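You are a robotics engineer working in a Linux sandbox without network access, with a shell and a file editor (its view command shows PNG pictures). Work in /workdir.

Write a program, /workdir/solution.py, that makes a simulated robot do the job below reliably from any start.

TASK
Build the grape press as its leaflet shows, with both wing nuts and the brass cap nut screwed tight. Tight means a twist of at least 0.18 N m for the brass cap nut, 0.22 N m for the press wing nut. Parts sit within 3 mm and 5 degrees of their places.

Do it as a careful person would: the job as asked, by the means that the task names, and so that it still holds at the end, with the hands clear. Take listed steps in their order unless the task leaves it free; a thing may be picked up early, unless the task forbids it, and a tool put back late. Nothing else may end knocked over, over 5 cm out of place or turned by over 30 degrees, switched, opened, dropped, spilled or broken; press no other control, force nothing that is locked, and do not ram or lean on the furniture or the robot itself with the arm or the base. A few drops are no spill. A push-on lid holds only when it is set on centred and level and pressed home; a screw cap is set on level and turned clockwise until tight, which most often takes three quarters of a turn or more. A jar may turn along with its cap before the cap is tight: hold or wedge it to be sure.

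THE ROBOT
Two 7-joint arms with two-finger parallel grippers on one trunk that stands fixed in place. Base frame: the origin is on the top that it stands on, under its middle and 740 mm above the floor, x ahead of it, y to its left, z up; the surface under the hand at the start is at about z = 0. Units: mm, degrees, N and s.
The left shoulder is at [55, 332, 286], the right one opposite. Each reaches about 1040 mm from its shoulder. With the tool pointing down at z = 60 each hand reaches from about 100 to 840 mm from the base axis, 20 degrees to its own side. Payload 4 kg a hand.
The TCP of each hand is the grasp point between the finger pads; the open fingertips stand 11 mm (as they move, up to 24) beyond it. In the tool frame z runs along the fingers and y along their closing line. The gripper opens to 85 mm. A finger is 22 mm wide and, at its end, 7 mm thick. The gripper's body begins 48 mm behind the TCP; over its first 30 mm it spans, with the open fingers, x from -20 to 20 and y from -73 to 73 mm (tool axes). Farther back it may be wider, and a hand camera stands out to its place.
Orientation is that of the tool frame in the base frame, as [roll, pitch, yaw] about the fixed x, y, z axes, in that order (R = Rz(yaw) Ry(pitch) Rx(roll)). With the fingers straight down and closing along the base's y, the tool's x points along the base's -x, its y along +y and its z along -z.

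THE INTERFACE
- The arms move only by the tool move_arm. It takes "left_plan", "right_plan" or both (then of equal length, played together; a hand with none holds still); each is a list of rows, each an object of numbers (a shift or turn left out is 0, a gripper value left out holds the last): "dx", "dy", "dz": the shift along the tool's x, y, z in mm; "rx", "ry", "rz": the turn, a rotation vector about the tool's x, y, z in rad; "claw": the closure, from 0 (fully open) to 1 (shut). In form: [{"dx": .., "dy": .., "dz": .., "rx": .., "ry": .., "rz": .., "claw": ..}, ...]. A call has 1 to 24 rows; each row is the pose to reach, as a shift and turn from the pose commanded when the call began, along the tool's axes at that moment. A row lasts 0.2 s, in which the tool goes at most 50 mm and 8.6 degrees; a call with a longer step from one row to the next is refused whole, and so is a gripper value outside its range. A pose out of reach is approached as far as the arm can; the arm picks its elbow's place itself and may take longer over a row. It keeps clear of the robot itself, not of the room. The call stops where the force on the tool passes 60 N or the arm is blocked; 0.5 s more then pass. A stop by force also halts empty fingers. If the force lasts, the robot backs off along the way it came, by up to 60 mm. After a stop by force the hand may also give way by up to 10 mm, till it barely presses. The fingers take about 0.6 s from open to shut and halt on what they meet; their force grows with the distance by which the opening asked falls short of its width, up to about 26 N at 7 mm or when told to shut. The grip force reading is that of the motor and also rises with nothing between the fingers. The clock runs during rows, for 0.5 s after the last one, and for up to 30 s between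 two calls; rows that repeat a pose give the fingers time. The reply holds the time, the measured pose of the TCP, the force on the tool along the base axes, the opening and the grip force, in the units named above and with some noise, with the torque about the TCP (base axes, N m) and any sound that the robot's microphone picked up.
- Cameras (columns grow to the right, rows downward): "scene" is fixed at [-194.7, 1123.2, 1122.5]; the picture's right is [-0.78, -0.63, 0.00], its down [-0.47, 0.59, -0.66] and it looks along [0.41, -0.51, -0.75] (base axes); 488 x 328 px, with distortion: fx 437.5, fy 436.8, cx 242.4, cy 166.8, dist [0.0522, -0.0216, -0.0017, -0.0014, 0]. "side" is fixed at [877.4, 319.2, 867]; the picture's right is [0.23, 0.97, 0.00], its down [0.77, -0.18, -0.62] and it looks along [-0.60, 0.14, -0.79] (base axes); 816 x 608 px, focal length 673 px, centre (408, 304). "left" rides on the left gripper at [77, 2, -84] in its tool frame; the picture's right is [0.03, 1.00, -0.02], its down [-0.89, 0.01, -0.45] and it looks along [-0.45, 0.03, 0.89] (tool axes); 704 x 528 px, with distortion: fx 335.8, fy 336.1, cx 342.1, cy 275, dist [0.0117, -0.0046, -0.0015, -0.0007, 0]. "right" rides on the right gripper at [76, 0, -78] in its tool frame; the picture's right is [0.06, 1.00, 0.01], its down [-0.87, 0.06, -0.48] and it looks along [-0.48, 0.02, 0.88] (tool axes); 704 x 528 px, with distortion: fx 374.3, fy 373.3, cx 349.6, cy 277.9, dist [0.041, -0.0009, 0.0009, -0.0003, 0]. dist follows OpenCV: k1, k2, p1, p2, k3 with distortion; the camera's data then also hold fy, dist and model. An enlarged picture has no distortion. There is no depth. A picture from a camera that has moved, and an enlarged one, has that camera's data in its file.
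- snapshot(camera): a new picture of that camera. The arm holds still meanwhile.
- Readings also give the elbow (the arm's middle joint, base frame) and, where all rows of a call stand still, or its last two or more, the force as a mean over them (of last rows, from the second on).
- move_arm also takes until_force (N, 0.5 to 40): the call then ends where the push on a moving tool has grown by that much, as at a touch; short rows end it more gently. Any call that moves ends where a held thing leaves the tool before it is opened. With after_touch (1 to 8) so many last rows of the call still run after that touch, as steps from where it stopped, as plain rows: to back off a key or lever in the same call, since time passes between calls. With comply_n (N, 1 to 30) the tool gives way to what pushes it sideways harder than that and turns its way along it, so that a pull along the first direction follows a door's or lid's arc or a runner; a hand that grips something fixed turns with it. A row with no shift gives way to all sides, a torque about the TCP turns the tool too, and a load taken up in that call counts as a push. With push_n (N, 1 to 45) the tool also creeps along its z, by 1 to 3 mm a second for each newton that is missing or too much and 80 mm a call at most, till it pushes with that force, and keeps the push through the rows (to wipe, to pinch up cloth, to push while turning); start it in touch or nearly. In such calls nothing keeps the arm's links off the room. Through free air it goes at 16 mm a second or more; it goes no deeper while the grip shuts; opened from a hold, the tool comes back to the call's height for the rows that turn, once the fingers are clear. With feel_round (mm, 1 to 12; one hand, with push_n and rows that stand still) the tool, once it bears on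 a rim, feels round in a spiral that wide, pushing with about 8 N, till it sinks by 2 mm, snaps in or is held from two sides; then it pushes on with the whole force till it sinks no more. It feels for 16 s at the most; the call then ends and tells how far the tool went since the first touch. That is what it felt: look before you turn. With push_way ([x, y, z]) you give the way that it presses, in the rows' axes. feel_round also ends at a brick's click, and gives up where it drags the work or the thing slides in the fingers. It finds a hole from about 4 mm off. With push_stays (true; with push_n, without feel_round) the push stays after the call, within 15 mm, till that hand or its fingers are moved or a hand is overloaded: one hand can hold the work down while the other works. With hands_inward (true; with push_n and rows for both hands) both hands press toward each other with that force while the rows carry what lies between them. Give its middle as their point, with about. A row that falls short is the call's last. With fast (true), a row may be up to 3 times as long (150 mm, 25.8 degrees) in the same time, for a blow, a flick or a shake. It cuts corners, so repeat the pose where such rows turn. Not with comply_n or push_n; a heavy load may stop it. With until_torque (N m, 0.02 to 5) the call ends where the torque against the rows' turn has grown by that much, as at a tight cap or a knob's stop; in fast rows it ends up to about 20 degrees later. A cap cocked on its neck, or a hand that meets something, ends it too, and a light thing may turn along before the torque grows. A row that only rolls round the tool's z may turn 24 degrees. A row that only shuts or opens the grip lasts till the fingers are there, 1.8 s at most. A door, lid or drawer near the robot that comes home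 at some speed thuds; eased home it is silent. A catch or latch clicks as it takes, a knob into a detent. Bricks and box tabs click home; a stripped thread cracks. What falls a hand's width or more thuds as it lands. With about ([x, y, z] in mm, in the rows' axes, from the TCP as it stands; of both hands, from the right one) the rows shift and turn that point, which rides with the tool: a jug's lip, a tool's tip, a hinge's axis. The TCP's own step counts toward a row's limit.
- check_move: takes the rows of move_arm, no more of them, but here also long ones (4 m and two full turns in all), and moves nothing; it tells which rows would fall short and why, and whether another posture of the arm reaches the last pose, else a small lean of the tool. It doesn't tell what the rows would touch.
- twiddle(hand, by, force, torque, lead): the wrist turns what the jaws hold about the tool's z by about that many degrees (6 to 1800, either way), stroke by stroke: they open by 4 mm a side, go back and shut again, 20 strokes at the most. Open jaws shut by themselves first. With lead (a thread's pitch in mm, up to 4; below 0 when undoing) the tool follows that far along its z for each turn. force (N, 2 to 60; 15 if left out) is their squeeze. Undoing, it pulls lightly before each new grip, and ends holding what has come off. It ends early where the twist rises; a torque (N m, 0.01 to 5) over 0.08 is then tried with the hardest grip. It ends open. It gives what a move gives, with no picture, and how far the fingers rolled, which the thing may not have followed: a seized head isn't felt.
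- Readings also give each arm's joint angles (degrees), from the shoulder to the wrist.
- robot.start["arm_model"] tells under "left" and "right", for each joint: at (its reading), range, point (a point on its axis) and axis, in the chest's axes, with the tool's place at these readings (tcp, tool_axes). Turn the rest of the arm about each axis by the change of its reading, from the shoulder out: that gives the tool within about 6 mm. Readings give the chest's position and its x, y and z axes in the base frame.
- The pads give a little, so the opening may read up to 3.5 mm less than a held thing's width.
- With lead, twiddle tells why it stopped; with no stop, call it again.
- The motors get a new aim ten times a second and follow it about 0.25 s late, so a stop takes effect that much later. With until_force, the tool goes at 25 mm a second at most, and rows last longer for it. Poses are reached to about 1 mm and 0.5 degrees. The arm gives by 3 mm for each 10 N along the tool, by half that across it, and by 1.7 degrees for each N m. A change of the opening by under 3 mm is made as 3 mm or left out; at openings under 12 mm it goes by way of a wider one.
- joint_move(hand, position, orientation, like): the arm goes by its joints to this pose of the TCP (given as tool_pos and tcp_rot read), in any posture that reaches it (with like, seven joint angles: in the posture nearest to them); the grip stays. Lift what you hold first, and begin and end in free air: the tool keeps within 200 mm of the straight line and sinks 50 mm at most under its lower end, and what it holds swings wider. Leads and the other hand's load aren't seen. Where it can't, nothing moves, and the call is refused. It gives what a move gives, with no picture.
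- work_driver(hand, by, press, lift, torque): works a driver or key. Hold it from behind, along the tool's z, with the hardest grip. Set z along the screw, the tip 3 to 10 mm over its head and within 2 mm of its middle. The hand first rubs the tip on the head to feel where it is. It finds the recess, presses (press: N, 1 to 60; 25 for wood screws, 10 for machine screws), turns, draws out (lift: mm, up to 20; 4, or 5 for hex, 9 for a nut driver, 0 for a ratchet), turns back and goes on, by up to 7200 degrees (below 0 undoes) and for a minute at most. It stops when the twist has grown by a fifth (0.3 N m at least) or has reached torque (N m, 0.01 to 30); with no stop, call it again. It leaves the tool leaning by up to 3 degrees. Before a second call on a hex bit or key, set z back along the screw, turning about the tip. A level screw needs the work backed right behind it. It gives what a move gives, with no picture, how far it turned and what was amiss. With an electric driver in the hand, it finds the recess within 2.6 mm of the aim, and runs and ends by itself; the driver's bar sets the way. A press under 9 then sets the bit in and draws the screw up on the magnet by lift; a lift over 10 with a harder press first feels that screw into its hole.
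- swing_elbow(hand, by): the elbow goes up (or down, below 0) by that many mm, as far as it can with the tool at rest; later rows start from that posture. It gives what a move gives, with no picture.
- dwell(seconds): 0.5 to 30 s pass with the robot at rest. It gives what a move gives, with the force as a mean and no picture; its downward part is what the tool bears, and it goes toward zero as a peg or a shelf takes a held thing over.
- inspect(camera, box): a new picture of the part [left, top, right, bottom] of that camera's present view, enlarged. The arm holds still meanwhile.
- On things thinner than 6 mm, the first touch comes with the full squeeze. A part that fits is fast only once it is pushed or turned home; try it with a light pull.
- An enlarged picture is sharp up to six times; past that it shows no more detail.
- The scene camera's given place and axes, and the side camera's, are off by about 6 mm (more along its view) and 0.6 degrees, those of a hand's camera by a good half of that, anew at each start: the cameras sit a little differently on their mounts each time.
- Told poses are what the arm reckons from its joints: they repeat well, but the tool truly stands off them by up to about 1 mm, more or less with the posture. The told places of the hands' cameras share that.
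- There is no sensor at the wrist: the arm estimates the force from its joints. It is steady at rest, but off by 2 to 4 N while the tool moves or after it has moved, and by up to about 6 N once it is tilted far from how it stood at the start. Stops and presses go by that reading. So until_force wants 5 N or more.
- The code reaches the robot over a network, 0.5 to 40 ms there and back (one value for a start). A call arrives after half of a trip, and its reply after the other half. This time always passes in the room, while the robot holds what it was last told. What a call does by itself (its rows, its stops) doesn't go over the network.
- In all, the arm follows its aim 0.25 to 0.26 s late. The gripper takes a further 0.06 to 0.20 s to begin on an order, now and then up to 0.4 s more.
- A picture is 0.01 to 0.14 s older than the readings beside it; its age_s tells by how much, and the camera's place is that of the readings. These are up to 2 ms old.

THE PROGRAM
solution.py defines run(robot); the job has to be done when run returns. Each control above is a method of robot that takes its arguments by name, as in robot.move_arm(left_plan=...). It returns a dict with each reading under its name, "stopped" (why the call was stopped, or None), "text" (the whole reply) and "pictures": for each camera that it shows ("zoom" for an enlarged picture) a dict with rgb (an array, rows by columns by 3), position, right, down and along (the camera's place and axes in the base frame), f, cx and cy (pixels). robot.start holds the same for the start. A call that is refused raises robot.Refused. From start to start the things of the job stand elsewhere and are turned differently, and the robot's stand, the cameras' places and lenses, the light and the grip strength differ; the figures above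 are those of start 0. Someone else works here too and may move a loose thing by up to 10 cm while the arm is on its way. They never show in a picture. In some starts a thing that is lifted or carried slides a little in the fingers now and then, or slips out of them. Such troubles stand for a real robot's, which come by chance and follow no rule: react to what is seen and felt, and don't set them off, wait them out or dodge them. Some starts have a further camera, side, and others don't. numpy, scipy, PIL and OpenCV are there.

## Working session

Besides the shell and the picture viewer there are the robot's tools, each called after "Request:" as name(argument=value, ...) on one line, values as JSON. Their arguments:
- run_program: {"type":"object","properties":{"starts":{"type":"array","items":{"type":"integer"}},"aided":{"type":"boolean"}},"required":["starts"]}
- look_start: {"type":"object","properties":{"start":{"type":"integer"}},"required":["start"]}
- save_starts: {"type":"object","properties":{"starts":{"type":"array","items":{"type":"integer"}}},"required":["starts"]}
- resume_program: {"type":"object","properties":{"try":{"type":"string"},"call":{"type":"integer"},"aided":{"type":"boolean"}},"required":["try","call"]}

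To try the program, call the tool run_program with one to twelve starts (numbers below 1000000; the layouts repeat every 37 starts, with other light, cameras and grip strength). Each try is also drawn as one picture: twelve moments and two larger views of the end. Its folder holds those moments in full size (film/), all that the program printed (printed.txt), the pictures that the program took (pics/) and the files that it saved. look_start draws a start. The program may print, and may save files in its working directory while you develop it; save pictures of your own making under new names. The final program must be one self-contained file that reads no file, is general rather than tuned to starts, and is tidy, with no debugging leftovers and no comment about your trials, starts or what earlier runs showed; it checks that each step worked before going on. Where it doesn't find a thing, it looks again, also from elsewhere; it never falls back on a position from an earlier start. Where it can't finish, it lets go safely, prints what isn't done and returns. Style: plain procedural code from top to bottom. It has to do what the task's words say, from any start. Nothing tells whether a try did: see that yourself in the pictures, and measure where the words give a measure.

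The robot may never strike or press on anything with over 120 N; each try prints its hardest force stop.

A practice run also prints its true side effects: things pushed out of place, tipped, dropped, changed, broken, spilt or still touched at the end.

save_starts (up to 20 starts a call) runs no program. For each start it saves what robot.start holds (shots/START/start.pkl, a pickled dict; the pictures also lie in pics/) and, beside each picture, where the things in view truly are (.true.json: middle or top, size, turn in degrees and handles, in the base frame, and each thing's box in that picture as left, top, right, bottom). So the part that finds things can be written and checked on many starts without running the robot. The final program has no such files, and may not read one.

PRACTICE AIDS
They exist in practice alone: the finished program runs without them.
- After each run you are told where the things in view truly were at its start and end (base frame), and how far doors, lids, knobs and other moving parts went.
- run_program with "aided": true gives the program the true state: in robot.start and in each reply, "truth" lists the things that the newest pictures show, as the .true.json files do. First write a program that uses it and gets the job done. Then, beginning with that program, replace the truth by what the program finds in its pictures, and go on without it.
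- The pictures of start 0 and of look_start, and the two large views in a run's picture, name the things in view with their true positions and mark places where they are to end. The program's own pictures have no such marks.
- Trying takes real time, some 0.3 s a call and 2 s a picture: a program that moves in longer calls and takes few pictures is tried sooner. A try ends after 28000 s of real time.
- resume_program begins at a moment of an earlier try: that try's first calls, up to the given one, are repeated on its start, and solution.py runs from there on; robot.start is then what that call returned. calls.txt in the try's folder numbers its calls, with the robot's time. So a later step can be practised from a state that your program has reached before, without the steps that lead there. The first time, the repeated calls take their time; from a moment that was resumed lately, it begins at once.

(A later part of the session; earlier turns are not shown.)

```bash
cd /workdir && cat src/a_geom.py src/c_parts.py src/d_arms.py
```

```text
"""Builds the grape press: strainer, ten staves, hoop, crossbar, washers, wing nuts, handle, cap nut.

Things are found and measured by fitting edge models to the pictures of the hand cameras.
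Poses are 4 x 4 matrices in the base frame; lengths are in mm and angles in degrees.
"""
import contextlib
import functools
import itertools
from types import SimpleNamespace as Record

import cv2
import numpy as np
from numpy.linalg import inv, norm
from scipy import fft
from scipy.optimize import least_squares
from scipy.spatial import ConvexHull, KDTree
from scipy.spatial.transform import Rotation


# ---------------------------------------------------------------- poses

def shift(x=0.0, y=0.0, z=0.0):
    pose = np.eye(4)
    pose[:3, 3] = x, y, z
    return pose


def turn(x=0.0, y=0.0, z=0.0):
    """The turn by a rotation vector."""
    pose = np.eye(4)
    pose[:3, :3] = cv2.Rodrigues(np.radians(np.array([x, y, z], float)))[0]
    return pose


def apply(pose, points):
    return np.asarray(points, float) @ pose[:3, :3].T + pose[:3, 3]


def turn_of(pose):
    return Rotation.from_matrix(pose[:3, :3]).as_rotvec(degrees=True)


def yaw_of(pose):
    return np.degrees(np.arctan2(pose[1, 0], pose[0, 0]))


def lean_of(pose):
    return np.degrees(np.arccos(np.clip(pose[2, 2], -1, 1)))


def is_fallen(pose):
    return bool(lean_of(pose) > 20)


def is_near(a, b, distance, angle):
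    return norm((a - b)[:3, 3]) < distance and norm(turn_of(inv(a) @ b)) < angle


def wrap(angle, period=360):
    return (angle + period / 2) % period - period / 2


def swing(a, b):
    """The smallest turn that takes direction a to direction b, as a rotation vector."""
    axis = np.cross(a, b) + (1e-9, 0, 0)
    return axis / norm(axis) * np.degrees(np.arctan2(norm(axis), np.dot(a, b)))


def nudged(pose, step):
    """The pose, shifted and turned along its own axes."""
    return pose @ shift(*step[:3]) @ turn(*step[3:6])


def level_steps(pose, sizes):
    """Six steps along a pose's own axes, which shift and turn it by these sizes along the nearest level axes."""
    return np.diag(np.maximum(sizes, 1e-3)) @ np.kron(np.eye(2), turn(*swing(pose[2, :3], (0, 0, 1)))[:3, :3])


# ---------------------------------------------------------------- the parts, at their nominal size

POST = 102
SLOT_RADIUS = 58.1
FLOOR = 30
STUD_PITCH, SPINDLE_PITCH = 1.5, 1.0


def base_shape():
    solids = [lathe((0, 27), (87, 27), (87, 42), (84, 42), (84, FLOOR), (0, FLOOR))]
    outer_wall = (63.5, 67.5, -20.6, 20.6, FLOOR), (63.5, 67.5, -20.6, 20.6, 47), (65.5, 67.5, -20.6, 20.6, 50)
    inner_wall = (49.8, 52.7, -11, 11, FLOOR), (49.8, 52.7, -11, 11, 47), (49.8, 50.7, -11, 11, 50)
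    divider = [(x, side * y, z) for x, y in ((54.7, 2.56), (64.7, 5.7)) for side in (-1, 1) for z in (FLOOR, 50)]
    for slot in range(10):
        at = turn(z=36 * slot)
        solids += [loft(*outer_wall, pose=at), loft(*inner_wall, pose=at), block(divider, at @ turn(z=18))]
    for side in (-1, 1):
        solids += [lathe((8, 42), (8, 158.8), (6.8, 160), (4.8, 160), (4.8, 193.3), (4, 195), (0, 195), x=side * POST),
                   box(side * 86, side * 115, -13.5, 13.5, 25, 42)]
    return shape(solids, 4)


def rack_shape():
    solids = [box(-60, 60, -105, 105, 0, 9.5)]
    for row in range(-2, 3):
        at = shift(y=42 * row)
        solids += [box(-55, 55, side * 6, side * 12.6, 9.5, 31.5, at) for side in (-1, 1)]
        solids += [box(x0, x1, -6, 6, 9.5, 31.5, at) for x0, x1 in ((-55, -48.8), (-17.3, 17.3), (48.8, 55))]
    return shape(solids, 4)


def stave_solid(pose=np.eye(4)):
    end, body = (-11.5, 11.5, -2.5, 2.5), (-14, 14, -5, 5)
    return loft((*end, 0), (*body, 4.2), (*body, 95.8), (*end, 100), pose=pose)


def strainer_shape():
    profile = (45, 0), (47.1, 2), (47.1, 3), (46.1, 4), (6.9, 4), (6.9, 22.9), (5.8, 24), (0, 24)
    return shape([lathe(*profile, smooth=(0,))], 3)


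def hoop_shape():
    return shape([lathe((69.5, 0), (68.2, 15), (53, 15), (53, 13), (65.2, 13), (68.5, 0)),
                  box(-12, 12, 58.3, 62.7, 15, 32.4), box(-12, 12, -62.7, -58.3, 15, 32.4)], 3)


def crossbar_shape():
    profile = (0, 0), (47, 0), (47, 4.5), (8, 14), (8, 41), (18, 41), (18, 65), (17, 66), (8, 66), (8, 78), (0, 78)
    return shape([lathe(*profile),
                  box(-118, 118, -13, 13, 44, 60),
                  loft((-4.5, 4.5, -4.5, 4.5, 78), (-4.5, 4.5, -4.5, 4.5, 89.3), (-2.6, 2.6, -2.6, 2.6, 92)),
                  lathe((2.8, 92), (2.8, 100), (2, 101), (0, 101)),
                  lathe((5.85, 60.1), (0, 60.1), x=POST), lathe((5.85, 60.1), (0, 60.1), x=-POST)], 3)


def handle_shape():
    solids = []
    for side in (-1, 1):
        solids += [box(side * 5.3, side * 44, -8.7, 8.7, 0, 14), box(-5.3, 5.3, side * 5.3, side * 8.7, 0, 14),
                   lathe((11, 0), (11, 13), (10, 13.9), (0, 13.9), x=side * 50)]
    return shape(solids, 2)


def ring(radius, height):
    return lathe((5.4, 0), (radius, 0), (radius, height), (6.2, height), (5.4, height - 0.8), (5.4, 0), smooth=(5,))


def wing_nut_shape():
    wing = (8.5, 1.8), (18, 4.6), (24, 14), (22, 22.6), (15.2, 22.6), (8.5, 10.5)
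    wings = [block([(side * x, y, z) for x, z in wing for y in (-1.9, 1.9)]) for side in (-1, 1)]
    return shape([ring(11, 11), *wings], 1.5)


def cap_nut_shape():
    profile = (0, 0.1), (3.9, 0), (13, 0), (13, 13), (10.4, 15.7), (5.9, 18.1), (1, 19), (0, 19)
    return shape([lathe(*profile, smooth=(4, 5))], 1.5)


RACK_SEATS = [shift(33 * side, 42 * row, 10) for row in range(-2, 3) for side in (-1, 1)]
SHAPES = {
    "base": base_shape(),
    "spout": shape([box(-14, 14, 86, 110, 24, 39)], 4),
    "rack": rack_shape(),
    "full rack": shape(rack_shape().solids + [stave_solid(seat) for seat in RACK_SEATS], 4),
    "stave": shape([stave_solid()], 2),
    "strainer": strainer_shape(),
    "hoop": hoop_shape(),
    "crossbar": crossbar_shape(),
    "washer": shape([ring(12.5, 8)], 1.5),
    "wing nut": wing_nut_shape(),
    "handle": handle_shape(),
    "cap nut": cap_nut_shape(),
}


def grip(centre, width, room, yaws=(0, 180)):
    """A place to take a part: its width there, how far below it the fingertips may go, and the tool's yaws."""
    return Record(centre=np.array(centre, float), width=width, room=room, yaws=yaws)


def kind(radius, period, cell, sure, grips=(), **facts):
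    """What is known about a kind of part.

    period: the turn that leaves it unchanged        lookalike: the turn that leaves it almost unchanged
    cell: the grid to seek it on                     sure: the score of a true sighting
    lead: how far it slides to its seat              hover: how high over its seat it is looked at
    host: what shows where that seat is              reversible: whether it is the same upside down
    falls: its leans and rolls when fallen over      props: those when it is propped up on something
    push: the force that brings it home              rescues: further grips for when it has fallen over"""
    usual = dict(lookalike=0, lead=0, hover=85, push=12, host="base", reversible=False, falls=[], props=[], rescues=[])
    return Record(radius=radius, period=period, cell=cell, sure=sure, grips=grips, **usual | facts)


def stave_grips(*heights):
    return [grip((0, 0, z), width, 14, yaws) for z in heights for width, yaws in ((10, (0, 180)), (28, (90, 270)))]


ANY_YAW = range(10, 360, 20)
PARTS = {
    "base": kind(115, 180, 3, 0.25, lookalike=36),
    "full rack": kind(120, 180, 2.5, 0.25),
    "crossbar": kind(118, 180, 3, 0.26, [grip((0, 0, 56), 36, 14)], lead=35,
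                     falls=[(115.6, -3), (115.6, 3)], rescues=[grip((0, 0, 27.5), 16, 14, (90, 270))]),
    "hoop": kind(70, 180, 2, 0.45, [grip((0, side * 60.5, 26), 5, 9.5) for side in (-1, 1)], lead=13, lookalike=12),
    "strainer": kind(47, 0, 2, 0.45, [grip((0, 0, 15), 14, 9, ANY_YAW)], lead=20),
    "handle": kind(61, 180, 2, 0.3, [grip((0, 0, 9), 17.4, 6.5)], lead=23, push=20, host="crossbar", reversible=True,
                   falls=[(90, 0)], rescues=[grip((x, 0, 9), 17.4, 6.5) for x in (-28, 28)]),
    "wing nut": kind(24, 180, 1.2, 0.25, [grip((0, 0, 7), 22, 4.5), grip((0, 0, 15), 48, 12, (90, 270))], lead=11,
                     host="washer", falls=[(124, 0)], props=[(90, 0), (90, 20), (90, -20)]),
    "washer": kind(12.5, 0, 1.2, 0.4, [grip((0, 0, 6), 25, 4.2, ANY_YAW)], lead=19, reversible=True, falls=[(90, 0)]),
    "cap nut": kind(13, 0, 1.2, 0.4, [grip((0, 0, 8), 26, 5.5, ANY_YAW)], lead=9, host="crossbar",
                    falls=[(90, 0), (180, 0)]),
    "stave": kind(14, 180, 1.2, 0.33, stave_grips(86), lead=21, hover=145, reversible=True, falls=[(90, 0), (90, 90)],
                  props=[(60, 0), (30, 0), (15, 0), (15, 90)], rescues=stave_grips(20, 35, 50, 65)),
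}


# ---------------------------------------------------------------- the arms

SIDE = {"left": 1, "right": -1}
OTHER = {"left": "right", "right": "left"}
SHOULDER = {hand: np.array([60, 330 * side, 285.7]) for hand, side in SIDE.items()}
UPPER_ARM, FOREARM, WRIST_TO_TCP = 420.8, 314.4, 309.5
DOWN = turn(x=180)
TRAVEL_HEIGHT = 360
MAST_BEARING = -97
WRIST_SOLIDS = [box(-40, 40, -40, 40, -350, -100), box(38, 103, -20, 20, -125, -76), box(-62, -34, -25, 25, -124, -84),
                box(0, 79, -47, 47, -170, -138)]
CAMERA_CORNER = (103, 0, -76)
COLUMNS = shape([lathe(*[(57, z) for z in range(0, 750, 15)], x=60, y=330 * side) for side in SIDE.values()]
                + [lathe(*[(60, z) for z in range(0, 101, 20)])]
                + [lathe((28, z), (28, z + 15), x=10 - z / 4) for z in range(100, 700, 30)], 12)


def fingertip(width):
    """How far the fingertips stand beyond the TCP at an opening."""
    return np.sqrt(57 ** 2 - (width / 2 - 6) ** 2) - 33


@functools.cache
def fingers(width):
    """The shape of the palm and the fingers in the tool frame."""
    y, tip = width / 2, fingertip(width)
    solids = [box(-20, 20, -45, 45, -102, -48)]
    for side in (turn(), turn(z=180)):
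        solids += [box(-11, 11, y, y + 7.5, tip - 38, tip, side), box(-8, 8, y + 7, y + 14.5, tip - 40, tip - 6, side),
                   loft((-14, 14, y + 1, y + 17, tip - 38), (-14, 14, y, y + 32, tip - 47), (-20, 20, y, 74, -62),
                        (-20, 20, y, 70, -98), pose=side)]
    return shape(solids, 20)


def opening(job, hand):
    return job.reading[hand + "_grip_width"]


def tool_pose(job, hand):
    pose = shift(*job.reading[hand + "_tool_pos"])
    pose[:3, :3] = Rotation.from_euler("xyz", job.reading[hand + "_tcp_rot"], degrees=True).as_matrix()
    return pose


def posture(hand, pose):
    """The elbow's bend, the forearm's roll, the wrist's bend and the hand's roll at a tool pose."""
    x, y, z = apply(pose, (0, 0, -WRIST_TO_TCP)) - SHOULDER[hand]
    cosine = (x * x + y * y + z * z - UPPER_ARM ** 2 - FOREARM ** 2) / (2 * UPPER_ARM * FOREARM)
    elbow = np.arccos(np.clip(cosine, -1, 1))
    slope = np.arctan2(np.hypot(x, y), z) + np.arctan2(UPPER_ARM * np.sin(elbow), FOREARM + UPPER_ARM * np.cos(elbow))
    axes = turn(y=-np.degrees(slope)) @ turn(z=-np.degrees(np.arctan2(y, x))) @ pose
    forearm, wrist = np.arctan2(axes[1, 2], axes[0, 2]), np.arccos(axes[2, 2])
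    return np.degrees([elbow, forearm, wrist, np.arctan2(-axes[2, 1], axes[2, 0])])


def leeway(hand, pose, most_roll=158):
    """The angle that is left to the nearest joint limit; it is negative out of reach."""
    elbow, forearm, wrist, roll = posture(hand, pose)
    return min(elbow - 14, 142 - elbow, 100 - abs(forearm), wrist - 14, 114 - wrist, most_roll - abs(roll))


def to_polar(hand, pose, roll=None):
    """A tool pose as bearing and distance from the shoulder, height, two leans and twist."""
    x, y = pose[:2, 3] - SHOULDER[hand][:2]
    bearing = np.degrees(np.arctan2(y, x))
    axes = turn(z=-bearing) @ pose
    lean = swing((0, 0, -1), axes[:3, 2])
    roll = posture(hand, pose)[3] if roll is None else roll
    return np.array([bearing, np.hypot(x, y), pose[2, 3], *lean[:2], wrap(yaw_of(turn(*-lean) @ axes) + roll) - roll])


def from_polar(hand, polar):
    bearing, distance, height, lean_x, lean_y, twist = polar
    place = shift(*SHOULDER[hand][:2]) @ turn(z=bearing) @ shift(distance, 0, height)
    return place @ turn(lean_x, lean_y) @ turn(z=twist) @ DOWN


def is_overstretched(hand, pose):
    elbow, _, wrist, _ = posture(hand, pose)
    return elbow < 16 or wrist > 113


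def raised(hand, polar, height):
    """The polar pose lifted to a height: upright at the top, within reach and clear of the robot."""
    if polar[2] > height - 5:
        return polar
    share = np.clip((height - 150) / (TRAVEL_HEIGHT - 150), 0, 1)
    x, y = from_polar(hand, polar)[:2, 3] - SHOULDER[hand][:2]
    if y * SIDE[hand] < -150:
        x += share * max(0, 175 - x)
    distance = np.hypot(x, y)
    polar = np.array([np.degrees(np.arctan2(y, x)), distance + share * max(0, 200 - distance), height,
                      *polar[3:5] * (1 - share), np.clip(polar[5], -155 - 25 * (1 - share), 155 + 25 * (1 - share))])
    while polar[1] > 400 and is_overstretched(hand, from_polar(hand, polar)):
        polar[1] -= 5
    return polar


def route(job, hand, goal):
    """The legs of the way to the goal, each a list of tool poses: up if need be, across, and down if need be."""
    start = to_polar(hand, tool_pose(job, hand), job.reading[hand + "_joint angles"][6] * SIDE[hand])
    end = to_polar(hand, goal)
    heights = np.linspace(150, TRAVEL_HEIGHT, 5)
    up, down = ([polar] + [raised(hand, polar, height) for height in heights] for polar in (start, end))
    middle = (up[-1] + down[-1]) / 2
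    arc = abs(up[-1][0] - down[-1][0])
    bulge = max(middle[1] * np.cos(np.radians(arc / 2)), min(7 * arc, 330)) - middle[1]
    across = [up[-1] + (down[-1] - up[-1]) * t + np.array([0, 4 * t * (1 - t) * bulge, 0, 0, 0, 0])
              for t in np.linspace(0, 1, 13)]
    for polar in across[1:-1]:
        polar[1] = min(polar[1], 200 + 17 * max(0, polar[0] * SIDE[hand] - MAST_BEARING))
    return [paced(curve(hand, leg)) for leg in (up, across, down[::-1]) if norm(leg[0] - leg[-1]) > 0]


def curve(hand, polars):
    pieces = [np.linspace(a, b, int(norm(a - b)) + 2) for a, b in zip(polars, polars[1:])]
    return [from_polar(hand, polar) for polar in np.vstack(pieces)]


def line(start, goal):
    step = inv(start) @ goal
    return [nudged(start, np.r_[step[:3, 3], turn_of(step)] * t) for t in np.linspace(0, 1, 200)]


def paced(path, stride=40):
    """A finely spaced path thinned out to one pose for each row."""
    steps = [inv(a) @ b for a, b in zip(path, path[1:])]
    done = np.cumsum([0] + [max(norm(step[:3, 3]) / stride, norm(turn_of(step)) / 6.5) + 1e-6 for step in steps])
    marks = np.linspace(0, done[-1], int(done[-1]) + 2)[1:]
    return [path[round(index)] for index in np.interp(marks, done, range(len(path)))]


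def rows_from(origin, poses):
    steps = [inv(origin) @ pose for pose in poses]
    rows = [np.r_[step[:3, 3], np.radians(turn_of(step))].round(5).tolist() for step in steps]
    return [dict(zip(("dx", "dy", "dz", "rx", "ry", "rz"), row)) for row in rows]


def send(job, hand, rows, **options):
    """Plays the rows and tells whether they ran to their end."""
    job.reading = job.robot.move_arm(**{hand + "_plan": rows}, **options)
    return not job.reading["stopped"]


def follow(job, hand, poses, **options):
    """Goes through the poses, one for each row, and tells whether nothing stopped the tool or kept it from the last."""
    if not is_near(tool_pose(job, hand), poses[0], 49, 8.5):
        poses = paced(line(tool_pose(job, hand), poses[0])) + poses[1:]
    origins = [tool_pose(job, hand), *poses]
    for first in range(0, len(poses), 24):
        if not send(job, hand, rows_from(origins[first], poses[first:first + 24]), **options):
            return False
    return "out of reach" not in job.reading["text"] or is_near(tool_pose(job, hand), poses[-1], 2, 1.5)


def straighten(job, hand):
    """Brings the elbow back over the line from the shoulder to the wrist, once it has drifted far from there."""
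    if abs(job.reading[hand + "_joint angles"][2]) < 65:
        return
    x, y, _ = apply(tool_pose(job, hand), (0, 0, -WRIST_TO_TCP)) - SHOULDER[hand]
    elbow, _, wrist, roll = posture(hand, tool_pose(job, hand)).tolist()
    with contextlib.suppress(job.robot.Refused):
        job.reading = job.robot.joint_move(
            hand=hand, position=job.reading[hand + "_tool_pos"], orientation=job.reading[hand + "_tcp_rot"],
            like=[-SIDE[hand] * float(np.degrees(np.arctan2(y, x))), 20, 0, elbow, 0, wrist, SIDE[hand] * roll])


def travel(job, hand, goal):
    """Goes up, across and down to the goal, and tells whether the tool got there."""
    for attempt in range(3):
        if attempt and "other arm" in job.reading["text"]:
            away = tool_pose(job, hand)[:2, 3] - SHOULDER[OTHER[hand]][:2]
            move(job, hand, shift(*40 * away / norm(away)) @ tool_pose(job, hand), 15, until_force=15)
        for leg in route(job, hand, goal):
            if tool_pose(job, hand)[2, 3] > TRAVEL_HEIGHT - 40:
                straighten(job, hand)
            if not follow(job, hand, leg):
                break
        else:
            return True
        if job.reading["stopped"]:
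            break
    return False


def move(job, hand, goal, stride=40, **options):
    return follow(job, hand, paced(line(tool_pose(job, hand), goal), stride), **options)


def set_opening(job, hand, width):
    send(job, hand, [{"claw": float(np.clip(1 - width / 85, 0, 1))}])


def park(job, hand):
    rest = from_polar(hand, (72 * SIDE[hand], 350, 400, 0, 0, 0))
    if norm((tool_pose(job, hand) - rest)[:3, 3]) > 30:
        travel(job, hand, rest)


def visit(job, hand, goal):
    """Takes one hand to the goal, with the other one out of its way."""
    park(job, OTHER[hand])
    job.hand = hand
    return travel(job, hand, goal)
```

View /workdir/runs/067_start155/film.png

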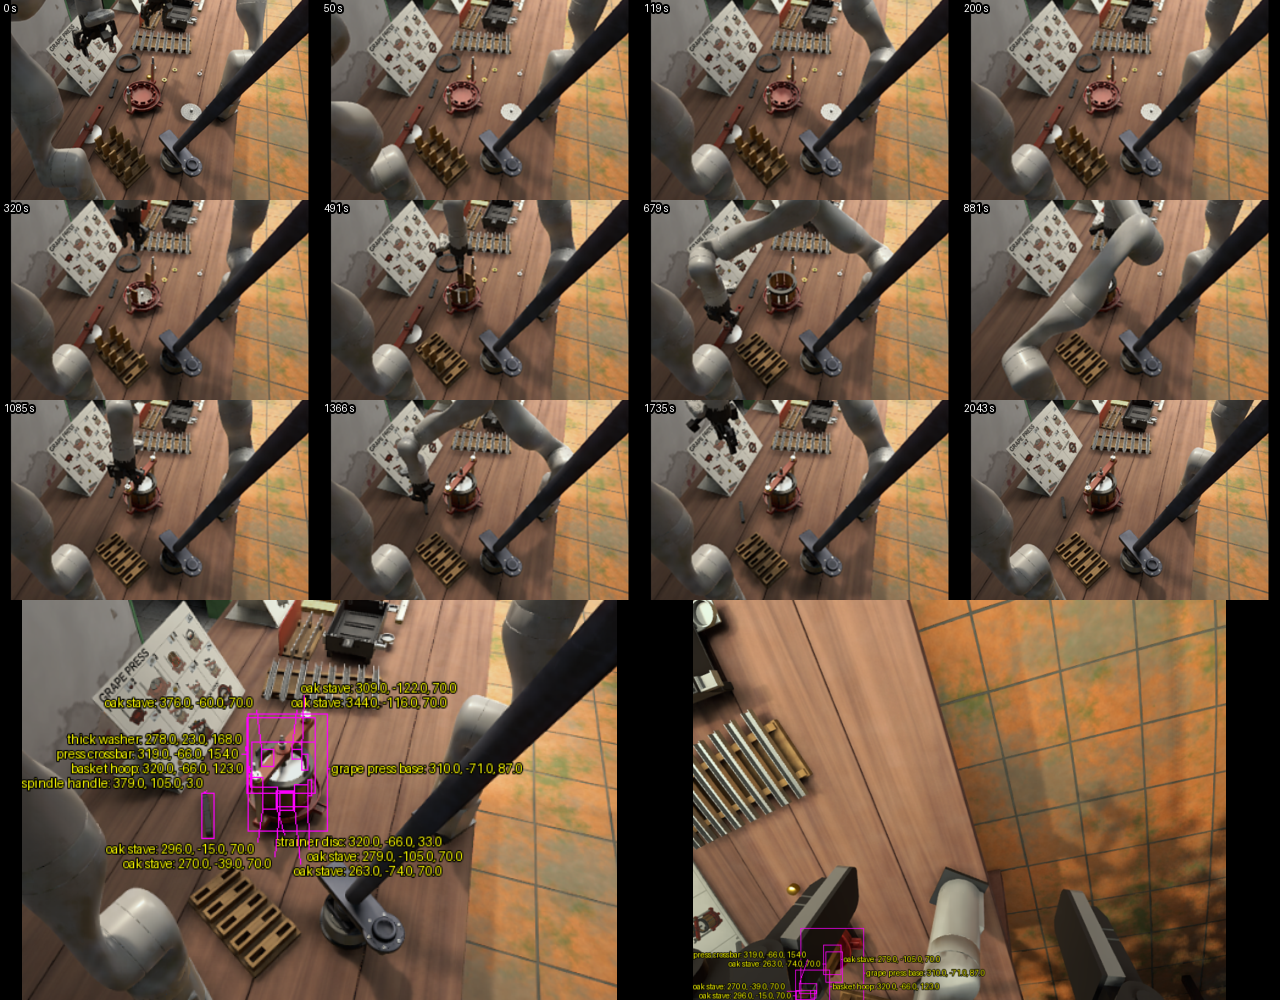

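```bash
cd /workdir && head -c 1500 runs/067_start155/calls.txt; echo; ls runs/067_start155/pics | wc -l; ls runs/067_start155/pics | tail -5; awk '{print substr($0,1,170)}' runs/067_start155/calls.txt | sed -n '640,760p'
```

```text
1 1.4 s move_arm
2 5.2 s joint_move
3 10.7 s move_arm
4 13.8 s move_arm
5 14.5 s move_arm
6 17.0 s move_arm
7 17.0 s inspect
8 23.9 s move_arm
9 28.6 s move_arm
10 28.6 s inspect
11 30.6 s move_arm
12 30.6 s inspect
13 33.9 s move_arm
14 34.0 s inspect
15 37.3 s move_arm
16 37.3 s inspect
17 39.3 s move_arm
18 39.3 s inspect
19 42.4 s move_arm
20 42.5 s inspect
21 44.4 s move_arm
22 44.4 s inspect
23 49.9 s move_arm
24 53.0 s move_arm
25 58.3 s move_arm
26 61.2 s move_arm
27 61.2 s inspect
28 63.8 s move_arm
29 63.8 s inspect
30 66.4 s move_arm
31 66.4 s inspect
32 69.6 s move_arm
33 69.6 s inspect
34 71.6 s move_arm
35 71.6 s inspect
36 75.0 s move_arm
37 75.0 s inspect
38 77.0 s move_arm
39 77.0 s inspect
40 92.5 s move_arm
41 97.3 s move_arm
42 97.3 s inspect
43 99.5 s inspect
44 106.5 s joint_move
45 109.4 s move_arm
46 109.4 s inspect
47 111.8 s inspect
48 119.4 s move_arm
49 119.4 s inspect
50 121.6 s inspect
51 127.2 s move_arm
52 127.2 s inspect
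53 129.4 s inspect
54 134.3 s move_arm
55 134.3 s inspect
56 136.4 s inspect
57 142.9 s move_arm
58 143.0 s inspect
59 145.0 s inspect
60 149.8 s move_arm
61 149.9 s inspect
62 152.1 s inspect
63 159.7 s move_arm
64 159.7 s inspect
65 166.1 s move_arm
66 169.2 s move_arm
67 174.5 s move_arm
68 176.3 s move_arm
69 176.3 s inspect
70 182.6 s move_arm
71 184.3 s move_arm
72 189.5 s move_arm
73 189.5 s inspect
74 199.9 s move_arm
75 205.4 s move_arm
76 206.2 s move_arm
77 208.1 s move_arm
78 208.8 s move_arm
79 208.8 s inspect
80 
450
990_zoom.png
993_zoom.json
993_zoom.png
995_zoom.json
995_zoom.png
640 1164.0 s move_arm
641 1164.7 s move_arm
642 1165.9 s move_arm
643 1174.4 s move_arm
644 1175.5 s move_arm
645 1175.5 s inspect
646 1179.1 s move_arm
647 1179.8 s move_arm
648 1181.1 s move_arm
649 1187.2 s move_arm
650 1188.8 s move_arm
651 1188.8 s inspect
652 1191.8 s move_arm
653 1192.5 s move_arm
654 1193.7 s move_arm
655 1198.4 s move_arm
656 1199.5 s move_arm
657 1199.5 s inspect
658 1200.3 s move_arm
659 1201.7 s move_arm
660 1201.7 s inspect
661 1203.0 s move_arm
662 1204.5 s move_arm
663 1206.4 s move_arm
664 1207.5 s move_arm
665 1207.5 s inspect
666 1209.0 s move_arm
667 1211.6 s move_arm
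668 1213.7 s move_arm
669 1213.7 s inspect
670 1214.8 s move_arm
671 1216.1 s move_arm
672 1217.2 s move_arm
673 1218.3 s move_arm
674 1219.7 s move_arm
675 1219.7 s inspect
676 1221.2 s move_arm
677 1222.5 s move_arm
678 1222.5 s inspect
679 1227.9 s move_arm
680 1229.8 s move_arm
681 1229.8 s inspect
682 1233.6 s joint_move
683 1238.1 s move_arm
684 1238.1 s inspect
685 1250.7 s move_arm
686 1250.7 s inspect
687 1253.4 s move_arm
688 1253.4 s inspect
689 1258.9 s move_arm
690 1260.7 s move_arm
691 1260.7 s inspect
692 1264.1 s move_arm
693 1264.1 s inspect
694 1297.4 s move_arm
695 1297.4 s inspect
696 1303.0 s move_arm
697 1303.9 s move_arm
698 1303.9 s inspect
699 1307.3 s move_arm
700 1307.3 s inspect
701 1314.2 s move_arm
702 1316.3 s move_arm
703 1317.4 s move_arm
704 1321.3 s move_arm
705 1326.9 s move_arm
706 1328.2 s move_arm
707 1329.5 s move_arm
708 1331.6 s move_arm
709 1332.9 s move_arm
710 1332.9 s inspect
711 1338.4 s move_arm
712 1339.3 s move_arm
713 1339.4 s inspect
714 1342.8 s move_arm
715 1342.8 s inspect
716 1358.0 s move_arm
717 1360.7 s move_arm
718 1362.0 s move_arm
719 1366.0 s move_arm
720 1369.5 s move_arm
721 1371.6 s move_arm
722 1372.9 s move_arm
723 1375.0 s move_arm
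724 1376.7 s move_arm
725 1376.7 s inspect
726 1382.9 s move_arm
727 1383.8 s move_arm
728 1383.8 s inspect
729 1388.0 s move_arm
730 1388.0 s inspect
731 1404.1 s move_arm
732 1406.0 s move_arm
733 1407.8 s move_arm
734 1411.7 s move_arm
735 1413.8 s move_arm
736 1415.2 s move_arm
737 1416.7 s move_arm
738 1418.8 s move_arm
739 1420.5 s move_arm
740 1420.5 s inspect
741 1425.9 s move_arm
742 1426.8 s move_arm
743 1426.8 s inspect
744 1430.2 s move_arm
745 1430.2 s inspect
746 1448.8 s move_arm
747 1450.8 s move_arm
748 1452.1 s move_arm
749 1456.0 s move_arm
750 1458.1 s move_arm
751 1459.5 s move_arm
752 1460.8 s move_arm
753 1463.6 s move_arm
754 1465.3 s move_arm
755 1465.3 s inspect
756 1471.5 s move_arm
757 1472.4 s move_arm
758 1472.5 s inspect
759 1475.8 s move_arm
760 1475.9 s inspect
```

View /workdir/runs/067_start157/film.png

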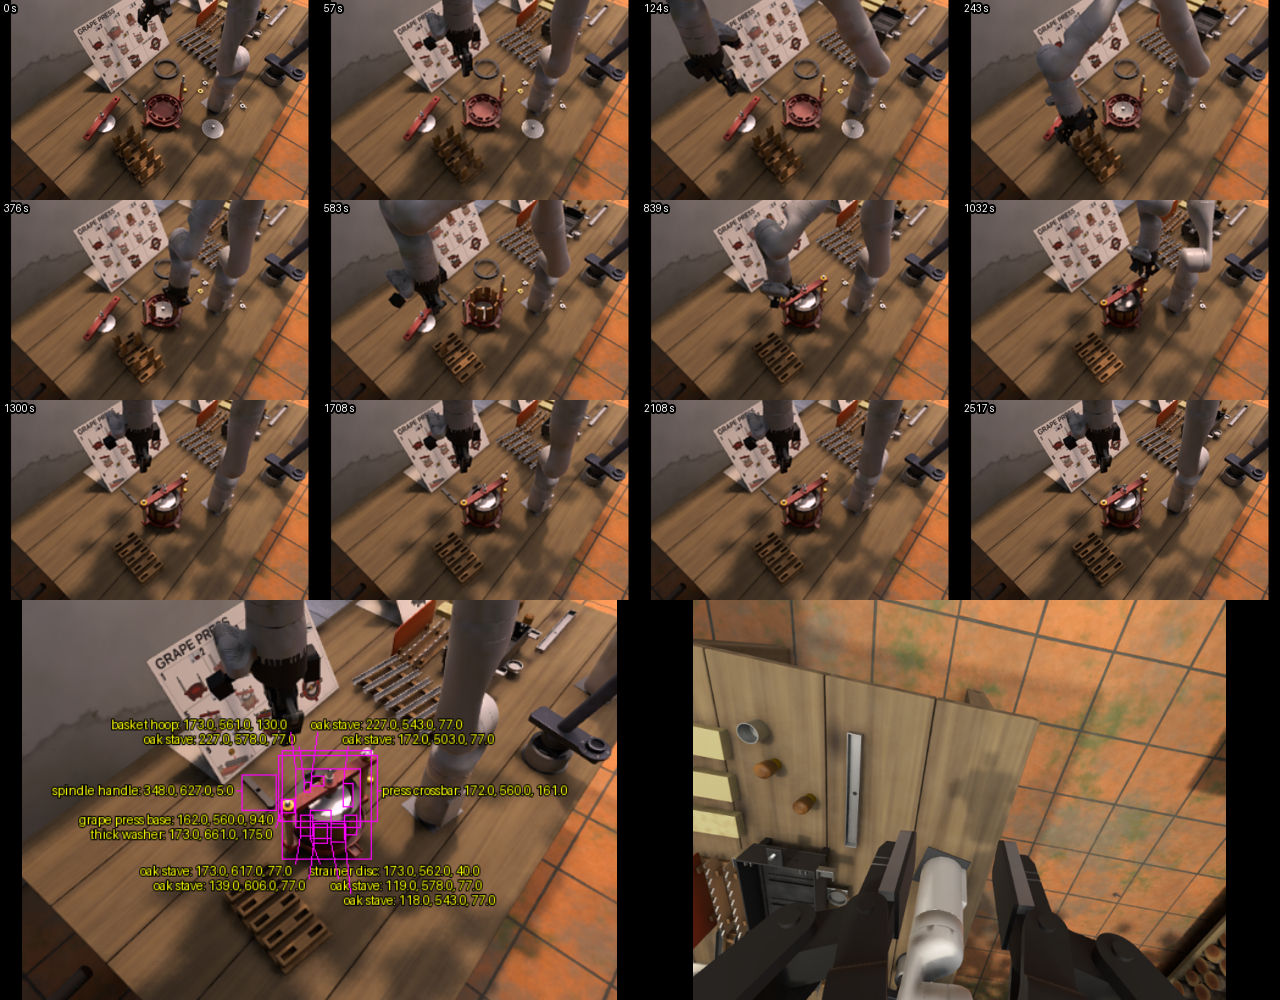

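```bash
cd /workdir && cat mont.py && cat dev/lib.py && cat dev/x_log.py && grep -c inspect runs/067_start155/calls.txt; ls runs/067_start155/pics/*.png | wc -l; ls runs/067_start155/pics/*.png | sed 's/.*\///' | sort -n | tail -90 | tr '\n' ' '; cat runs/067_start155/pics/995_zoom.json
```

```text
import cv2,sys,numpy as np
def mont(files,out,cols=2,w=None):
    ims=[cv2.imread(f) if isinstance(f,str) else f for f in files]
    if w is None: w=min(ims[0].shape[1],1700//cols)
    h=int(ims[0].shape[0]*w/ims[0].shape[1])
    o=[]
    for f,i in zip(files,ims):
        i=cv2.resize(i,(w,h),interpolation=cv2.INTER_AREA)
        if isinstance(f,str):
            p=f.split('/'); lab=p[-1][:-4] if len(p)<4 else p[1].split('_')[-1]+' '+p[-1][:-4]
            cv2.putText(i,lab,(3,13),0,0.45,(0,255,255),1)
        o.append(i)
    while len(o)%cols: o.append(np.zeros_like(o[0]))
    cv2.imwrite(out,np.vstack([np.hstack(o[i:i+cols]) for i in range(0,len(o),cols)]))
if __name__=='__main__':
    c=sys.argv[1].split('x')
    mont(sys.argv[2:],'tmp/m.png',int(c[0]),int(c[1]) if len(c)>1 else None)
import sys,glob,json,pickle,time;sys.path.insert(0,"/workdir")
for f_ in sorted(glob.glob('/workdir/src/*.py')): exec(compile(open(f_).read(),f_,'exec'))
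from mont import mont
np.set_printoptions(suppress=True,linewidth=200,precision=2)
def load(f):
    p=json.load(open(f[:-4]+'.json'));p['rgb']=cv2.imread(f)[...,::-1].copy()
    image=cv2.GaussianBlur(np.log(np.float32(p['rgb'])+20),(0,0),0.8);F=edge_field(image)
    return Record(pose=camera_pose(p),focal=p['f'],centre=np.array([p['cx'],p['cy']]),rgb=p['rgb'],image=image,edges=np.dstack([F.real,F.imag,abs(F)]),grain=4*np.median(abs(F))+2e-5,file=f)
def truth(S):
    pts={}
    for f in glob.glob(f'/workdir/shots/{S%37}/pics/*.true.json'):
        t=json.load(open(f));t=t if isinstance(t,list) else t.get('things',t)
        for o in t: pts[(o['name'],tuple(o['centre']))]=o
    return list(pts.values())
def draw(job,pic,name,pose,im=None,col=(0,255,0),k=1,screens=()):
    if im is None: im=cv2.resize(pic.rgb[...,::-1].copy(),None,fx=k,fy=k)
    T=sized(job,pose);eye=pic.pose[:3,3];P=apply(T,outline(SHAPES[name],apply(inv(T),eye))[0]);P=P[~hidden_by([(SHAPES[name],T),*screens],P,eye)]
    for u in project(pic,P): cv2.circle(im,tuple(np.round(((u+.5)*k-.5)*16).astype(int)),12,col,-1,cv2.LINE_AA,4)
    return im
def crop(pic,P,rad,size=120,im=None):
    u=project(pic,P);r=rad*pic.focal/norm(P-pic.pose[:3,3]);k=size/2/r
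    return cv2.warpAffine(pic.rgb[...,::-1].copy() if im is None else im,np.array([[k,0,size/2-k*u[0]],[0,k,size/2-k*u[1]]]),(size,size))
def opened(run):
    run=glob.glob(f'/workdir/runs/{run}')[0];L=pickle.load(open(run+'/log.pkl','rb'));job=Record(**L['job']);F=sorted(glob.glob(run+'/pics/*zoom.png'),key=lambda f:int(f.split('/')[-1].split('_')[0]))
    F=F[len(F)-len(L['pics']):]
    def pic(n):
        p=load(F[n]);d=L['pics'][n];p.tool=d['tool'];p.hand=d['hand'];p.pose=d['tool']@job.cameras[p.hand].mount;p.pose0=d['pose'];p.fingers=(fingers(round(d['w'])),p.tool);p.n=n;p.things=d['things'];return p
    return job,L,pic
def ps(T): return '(%.1f %.1f %.1f y%.1f l%.1f)'%(*T[:3,3],yaw_of(T),lean_of(T) if T[2,2]>-.3 else 180-lean_of(T))

# ======== dev logging
import time as _t, pickle as _pk
np.set_printoptions(suppress=True,linewidth=200,precision=2)
_L=Record(n=0,pics=[],fits=[],t0=_t.time(),job=None,depth=0,calls=0)
def _ps(T): return '(%.1f %.1f %.1f y%.1f l%.1f)'%(*T[:3,3],yaw_of(T),lean_of(T) if T[2,2]>-.3 else 180-lean_of(T))
def _wrap(name,after=None,before=None):
    if name not in globals(): return
    f=globals()[name]
    def g(*a,**k):
        if before: before(*a,**k)
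        r=f(*a,**k)
        if after: after(r,*a,**k)
        return r
    globals()[name]=g
def _pic(p,job,hand,frame):
    p.n=_L.n;_L.n+=1;_L.pics.append(dict(hand=hand,tool=p.tool,pose=p.pose,w=opening(job,hand),size=job.size,things=[(t.name,t.pose.copy()) for t in job.things]))
_wrap('take_picture',_pic)
_wrap('fit',lambda r,job,p,name,guess,spread,*a,**k:_L.fits.append((p[0].n,name,guess,r.pose,r.score,r.share,job.size,spread)))
def _send(r,job,hand,rows,**k):
    if not r or 'out of reach' in job.reading['text']: print('   !send c%d t%.1f'%(_L.calls,job.reading['time_s']),hand,len(rows),*k,(job.reading['stopped'] or '').split(';')[0][11:90].replace(' (%s hand)'%hand,'').replace('the force on the tool changed by as much as was asked','touch').replace('the torque grew by the amount asked','torque'),*[l.split('can:')[1] for l in job.reading['text'].split('\n') if 'out of reach' in l],_ps(tool_pose(job,hand)),np.round(job.reading[hand+'_joint angles']).astype(int) if 'out of reach' in job.reading['text'] else '')
_wrap('send',_send)
def _st(job): return '[t%.0f w%.0f p%d]'%(job.reading['time_s'],_t.time()-_L.t0,_L.n)
_wrap('new_job',lambda r,*a:setattr(_L,'job',r))
_wrap('find_base',lambda r,job:print(_st(job),'base',_ps(job.base.pose),job.size))
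_wrap('least_squares',lambda r,*a,**k:print('  calib n',len(r.fun)//6-2,'rms',np.sqrt((r.fun[:-12].reshape(-1,6)**2).mean(0)),r.x))
_wrap('calibrate',lambda r,job:print(_st(job),'calibrated',r,_ps(job.base.pose),'%.4f'%job.size))
_wrap('survey',lambda r,job:print(_st(job),'survey','leaflet',_ps(job.leaflet),*[t.name+_ps(t.pose) for t in job.things]))
_wrap('find_staves',lambda r,job:print(_st(job),'staves',*[_ps(t.pose) for t in job.things if t.name=='stave']))
def _tk(job,plan): print(_st(job),'TAKE',plan.part.name,_ps(plan.source),plan.hand,'cost %.1f w %.0f'%(plan.cost,plan.grasp.width),'tilt',plan.grasp.tilt,_ps(plan.source@plan.grasp.before),'->',_ps(plan.goal@plan.grasp.tool))
_wrap('take',lambda r,job,plan:print('   took t%.1f'%job.reading['time_s'],r,'w %.1f'%(opening(job,plan.hand)-plan.grasp.width),job.reading[plan.hand+'_gripper_force'],job.reading[plan.hand+'_force']),_tk)
_wrap('drag',None,lambda job,plan:print(_st(job),'NOTE DRAG cost %.0f tilt %d'%(plan.cost,plan.grasp.tilt),*[middle_of(job,plan.part.name,T).round() for T in(plan.source,plan.goal)]))
def _best(name): return max([f for f in _L.fits if f[0]==_L.n-1 and f[1]==name],key=lambda f:f[4])
def _d(A,B): E=inv(A)@B;return '%s %s'%(E[:3,3].round(1),turn_of(E).round(1))
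_wrap('sight',lambda r,job,hand,part,*a:print('   sight p%d'%(_L.n-1),r,'%.2f sh %.2f'%_best(part.name)[4:6],_d(_L.was,_best(part.name)[3])),lambda job,hand,part,*a:setattr(_L,'was',part.pose))
_wrap('sight_held',lambda r,job,plan:print('   held p%d %.2f sh %.2f'%(_L.n-1,*_best(plan.part.name)[4:6]),_d(_L.was,plan.held),'w %.1f'%(opening(job,plan.hand)-plan.grasp.width)),lambda job,plan:setattr(_L,'was',plan.held))
_wrap('sight_seat',lambda r,job,plan:print('   base p%d %.2f sh %.2f'%(_L.n-1,*_best(_L.fits[-1][1])[4:6]),_d(_L.was,job.base.pose)),lambda job,plan:setattr(_L,'was',job.base.pose))
_wrap('find_again',lambda r,job,part,*src:_se(job,part) or print(_st(job),'  found again',part.name,_ps(part.pose)))
def _se(job,part):
    B={}
    for n,s in _L.set:
        if n not in B or s.score>B[n].score: B[n]=s
    _L.set=[]
    if B: print(_st(job),'  NOTE search',_L.spot[:2].round(),*['p%d %.2f/%.1f %s L%.0f'%(n,s.score,s.share,middle_of(job,part.name,s.pose).round().astype(int),lean_of(s.pose)) for n,s in B.items()])
_L.set=[]
_wrap('search',None,lambda job,name,spot,o:(_se(job,Record(name=name)),setattr(_L,'spot',spot)))
_wrap('find_again',None,lambda job,part,src,*a:(setattr(_L,'spot',src[:3,3]),setattr(_L,'set',[])))
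_wrap('settle',lambda r,job,P,*a:r.share>.45 and _L.set.append((min(p.n for p in P),r)))
_L.snaps=[];_L.moves=[];_L.sounds=[]
def _dump(j): return {k:v for k,v in vars(j).items() if k not in('robot','reading')}
def _snap(job,name,*a): print('#%d call %d %s'%(len(_L.snaps),_L.calls,name));_L.snaps.append((_L.calls,_pk.dumps(_dump(job))))
_wrap('mount',None,_snap)
def _ph(r,job,plan):
    for n in range(_L.n0,_L.n):
        b=max([f for f in _L.fits if f[0]==n],key=lambda f:f[4]);print('   %spressed p%d %.2f'%('NOTE '*(n>_L.n0 or not r),n,b[4]),_d(plan.goal,b[3]),'w %.1f'%_L.pics[n]['w'])
_wrap('press_hoop',_ph,lambda job,plan:setattr(_L,'n0',_L.n))
_wrap('fit_round',lambda r,job,p,name,guess,spread,*a:spread is AT_REST and print('   guide p%d %.2f sh %.2f'%(p[0].n,r.score,r.share),_d(guess,r.pose)))
_wrap('screw_cap_nut',lambda r,job,plan:print('   tight',r,job.reading['stopped']))
def _sw(r,job,plan):
    o=[]
    for n in range(_L.n0,_L.n):
        F=[f for f in _L.fits if f[0]==n];b=max(F,key=lambda f:f[4]);o.append('%.1f/%d/%d'%((b[3][2,3]-job.base.pose[2,3])/job.size-184,yaw_of(inv(F[3][2])@b[3]),b[4]*100))
    print('   tight',r,*o)
_wrap('screw_wing_nut',_sw,lambda job,plan:setattr(_L,'n0',_L.n))
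_wrap('lower',lambda r,job,plan,goal,lead:print('   short %.1f'%r,(tool_pose(job,plan.hand)-goal@inv(plan.held))[:2,3].round(1)))
def _sr(r,job,hand):
    if abs(_L.q[2])>=65: print('   straighten',hand,_ps(tool_pose(job,hand)),np.round(_L.q).astype(int),np.round(job.reading[hand+'_joint angles']).astype(int),job.reading['stopped'],'%.1fs'%(job.reading['time_s']-_L.tq))
_wrap('straighten',_sr,lambda job,hand:(setattr(_L,'q',job.reading[hand+'_joint angles']),setattr(_L,'tq',job.reading['time_s'])))
_wrap('follow',lambda r,job,hand,poses,**k:_L.moves.append((hand,len(poses),k,r,_L.from_,poses[-1],tool_pose(job,hand),job.reading[hand+'_force'],_L.n)),lambda job,hand,poses,**k:setattr(_L,'from_',tool_pose(job,hand)))
class _R:
    def __init__(s,r): s.r=r;s.start=r.start;s.Refused=r.Refused
    def __getattr__(s,n):
        f=getattr(s.r,n)
        def g(**k):
            _L.calls+=1
            try: o=f(**k)
            except s.Refused as e: print('   refused',n,e);raise
            if n=='twiddle': print('   tw t%.0f'%o['time_s'],k['by'],k['torque'],o[k['hand']+'_tool_pos'],o[k['hand']+'_tcp_rot'],*[l[:60] for l in o['text'].split('\n') if l.startswith(('fingers','strokes','stopped'))])
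            for l in o['text'].split('\n'):
                if 'sound' in l or 'thud' in l or 'crack' in l or 'microph' in l: print('   ~call',_L.calls,l)
            return o
        return g
_run=run
def run(robot):
    try: _run(_R(robot))
    except Exception:
        import traceback;print('CRASH',traceback.format_exc()[-900:])
    finally:
        j=_L.job
        _pk.dump(dict(pics=_L.pics,fits=_L.fits,job=_dump(j),snaps=_L.snaps,moves=_L.moves,calls=_L.calls),open('log.pkl','wb'))
        print(_st(j),'END');print(' '*3000)
221
225
538_zoom.png 544_zoom.png 551_zoom.png 557_zoom.png 563_zoom.png 569_zoom.png 576_zoom.png 582_zoom.png 588_zoom.png 594_zoom.png 597_zoom.png 604_zoom.png 608_zoom.png 619_zoom.png 627_zoom.png 631_zoom.png 637_zoom.png 638_zoom.png 640_zoom.png 645_zoom.png 651_zoom.png 658_zoom.png 664_zoom.png 670_zoom.png 676_zoom.png 682_zoom.png 689_zoom.png 695_zoom.png 701_zoom.png 707_zoom.png 713_zoom.png 716_zoom.png 722_zoom.png 726_zoom.png 732_zoom.png 735_zoom.png 738_zoom.png 741_zoom.png 743_zoom.png 745_zoom.png 748_zoom.png 750_zoom.png 753_zoom.png 756_zoom.png 758_zoom.png 768_zoom.png 771_zoom.png 773_zoom.png 784_zoom.png 787_zoom.png 789_zoom.png 799_zoom.png 802_zoom.png 804_zoom.png 815_zoom.png 818_zoom.png 820_zoom.png 830_zoom.png 833_zoom.png 835_zoom.png 846_zoom.png 849_zoom.png 851_zoom.png 861_zoom.png 864_zoom.png 867_zoom.png 878_zoom.png 881_zoom.png 883_zoom.png 893_zoom.png 896_zoom.png 898_zoom.png 909_zoom.png 912_zoom.png 914_zoom.png 924_zoom.png 927_zoom.png 929_zoom.png 940_zoom.png 943_zoom.png 945_zoom.png 957_zoom.png 960_zoom.png 962_zoom.png 974_zoom.png 977_zoom.png 980_zoom.png 990_zoom.png 993_zoom.png 995_zoom.png {"position": [422.1, 127.0, 492.5], "right": [0.7959, 0.5276, 0.2968], "down": [0.4622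, -0.8462, 0.265], "along": [0.391, -0.0738, -0.9175], "f": 1388.5, "cx": 978.9, "cy": 680.3, "age_s": 0.041}
```

```bash
cd /workdir && python3 mont.py 5x330 $(for n in 713 716 722 726 732 735 738 741 743 745 748 750 753 756 758 768 771 773 784 787; do echo runs/067_start155/pics/${n}_zoom.png; done)
```

```text
(no output)
```

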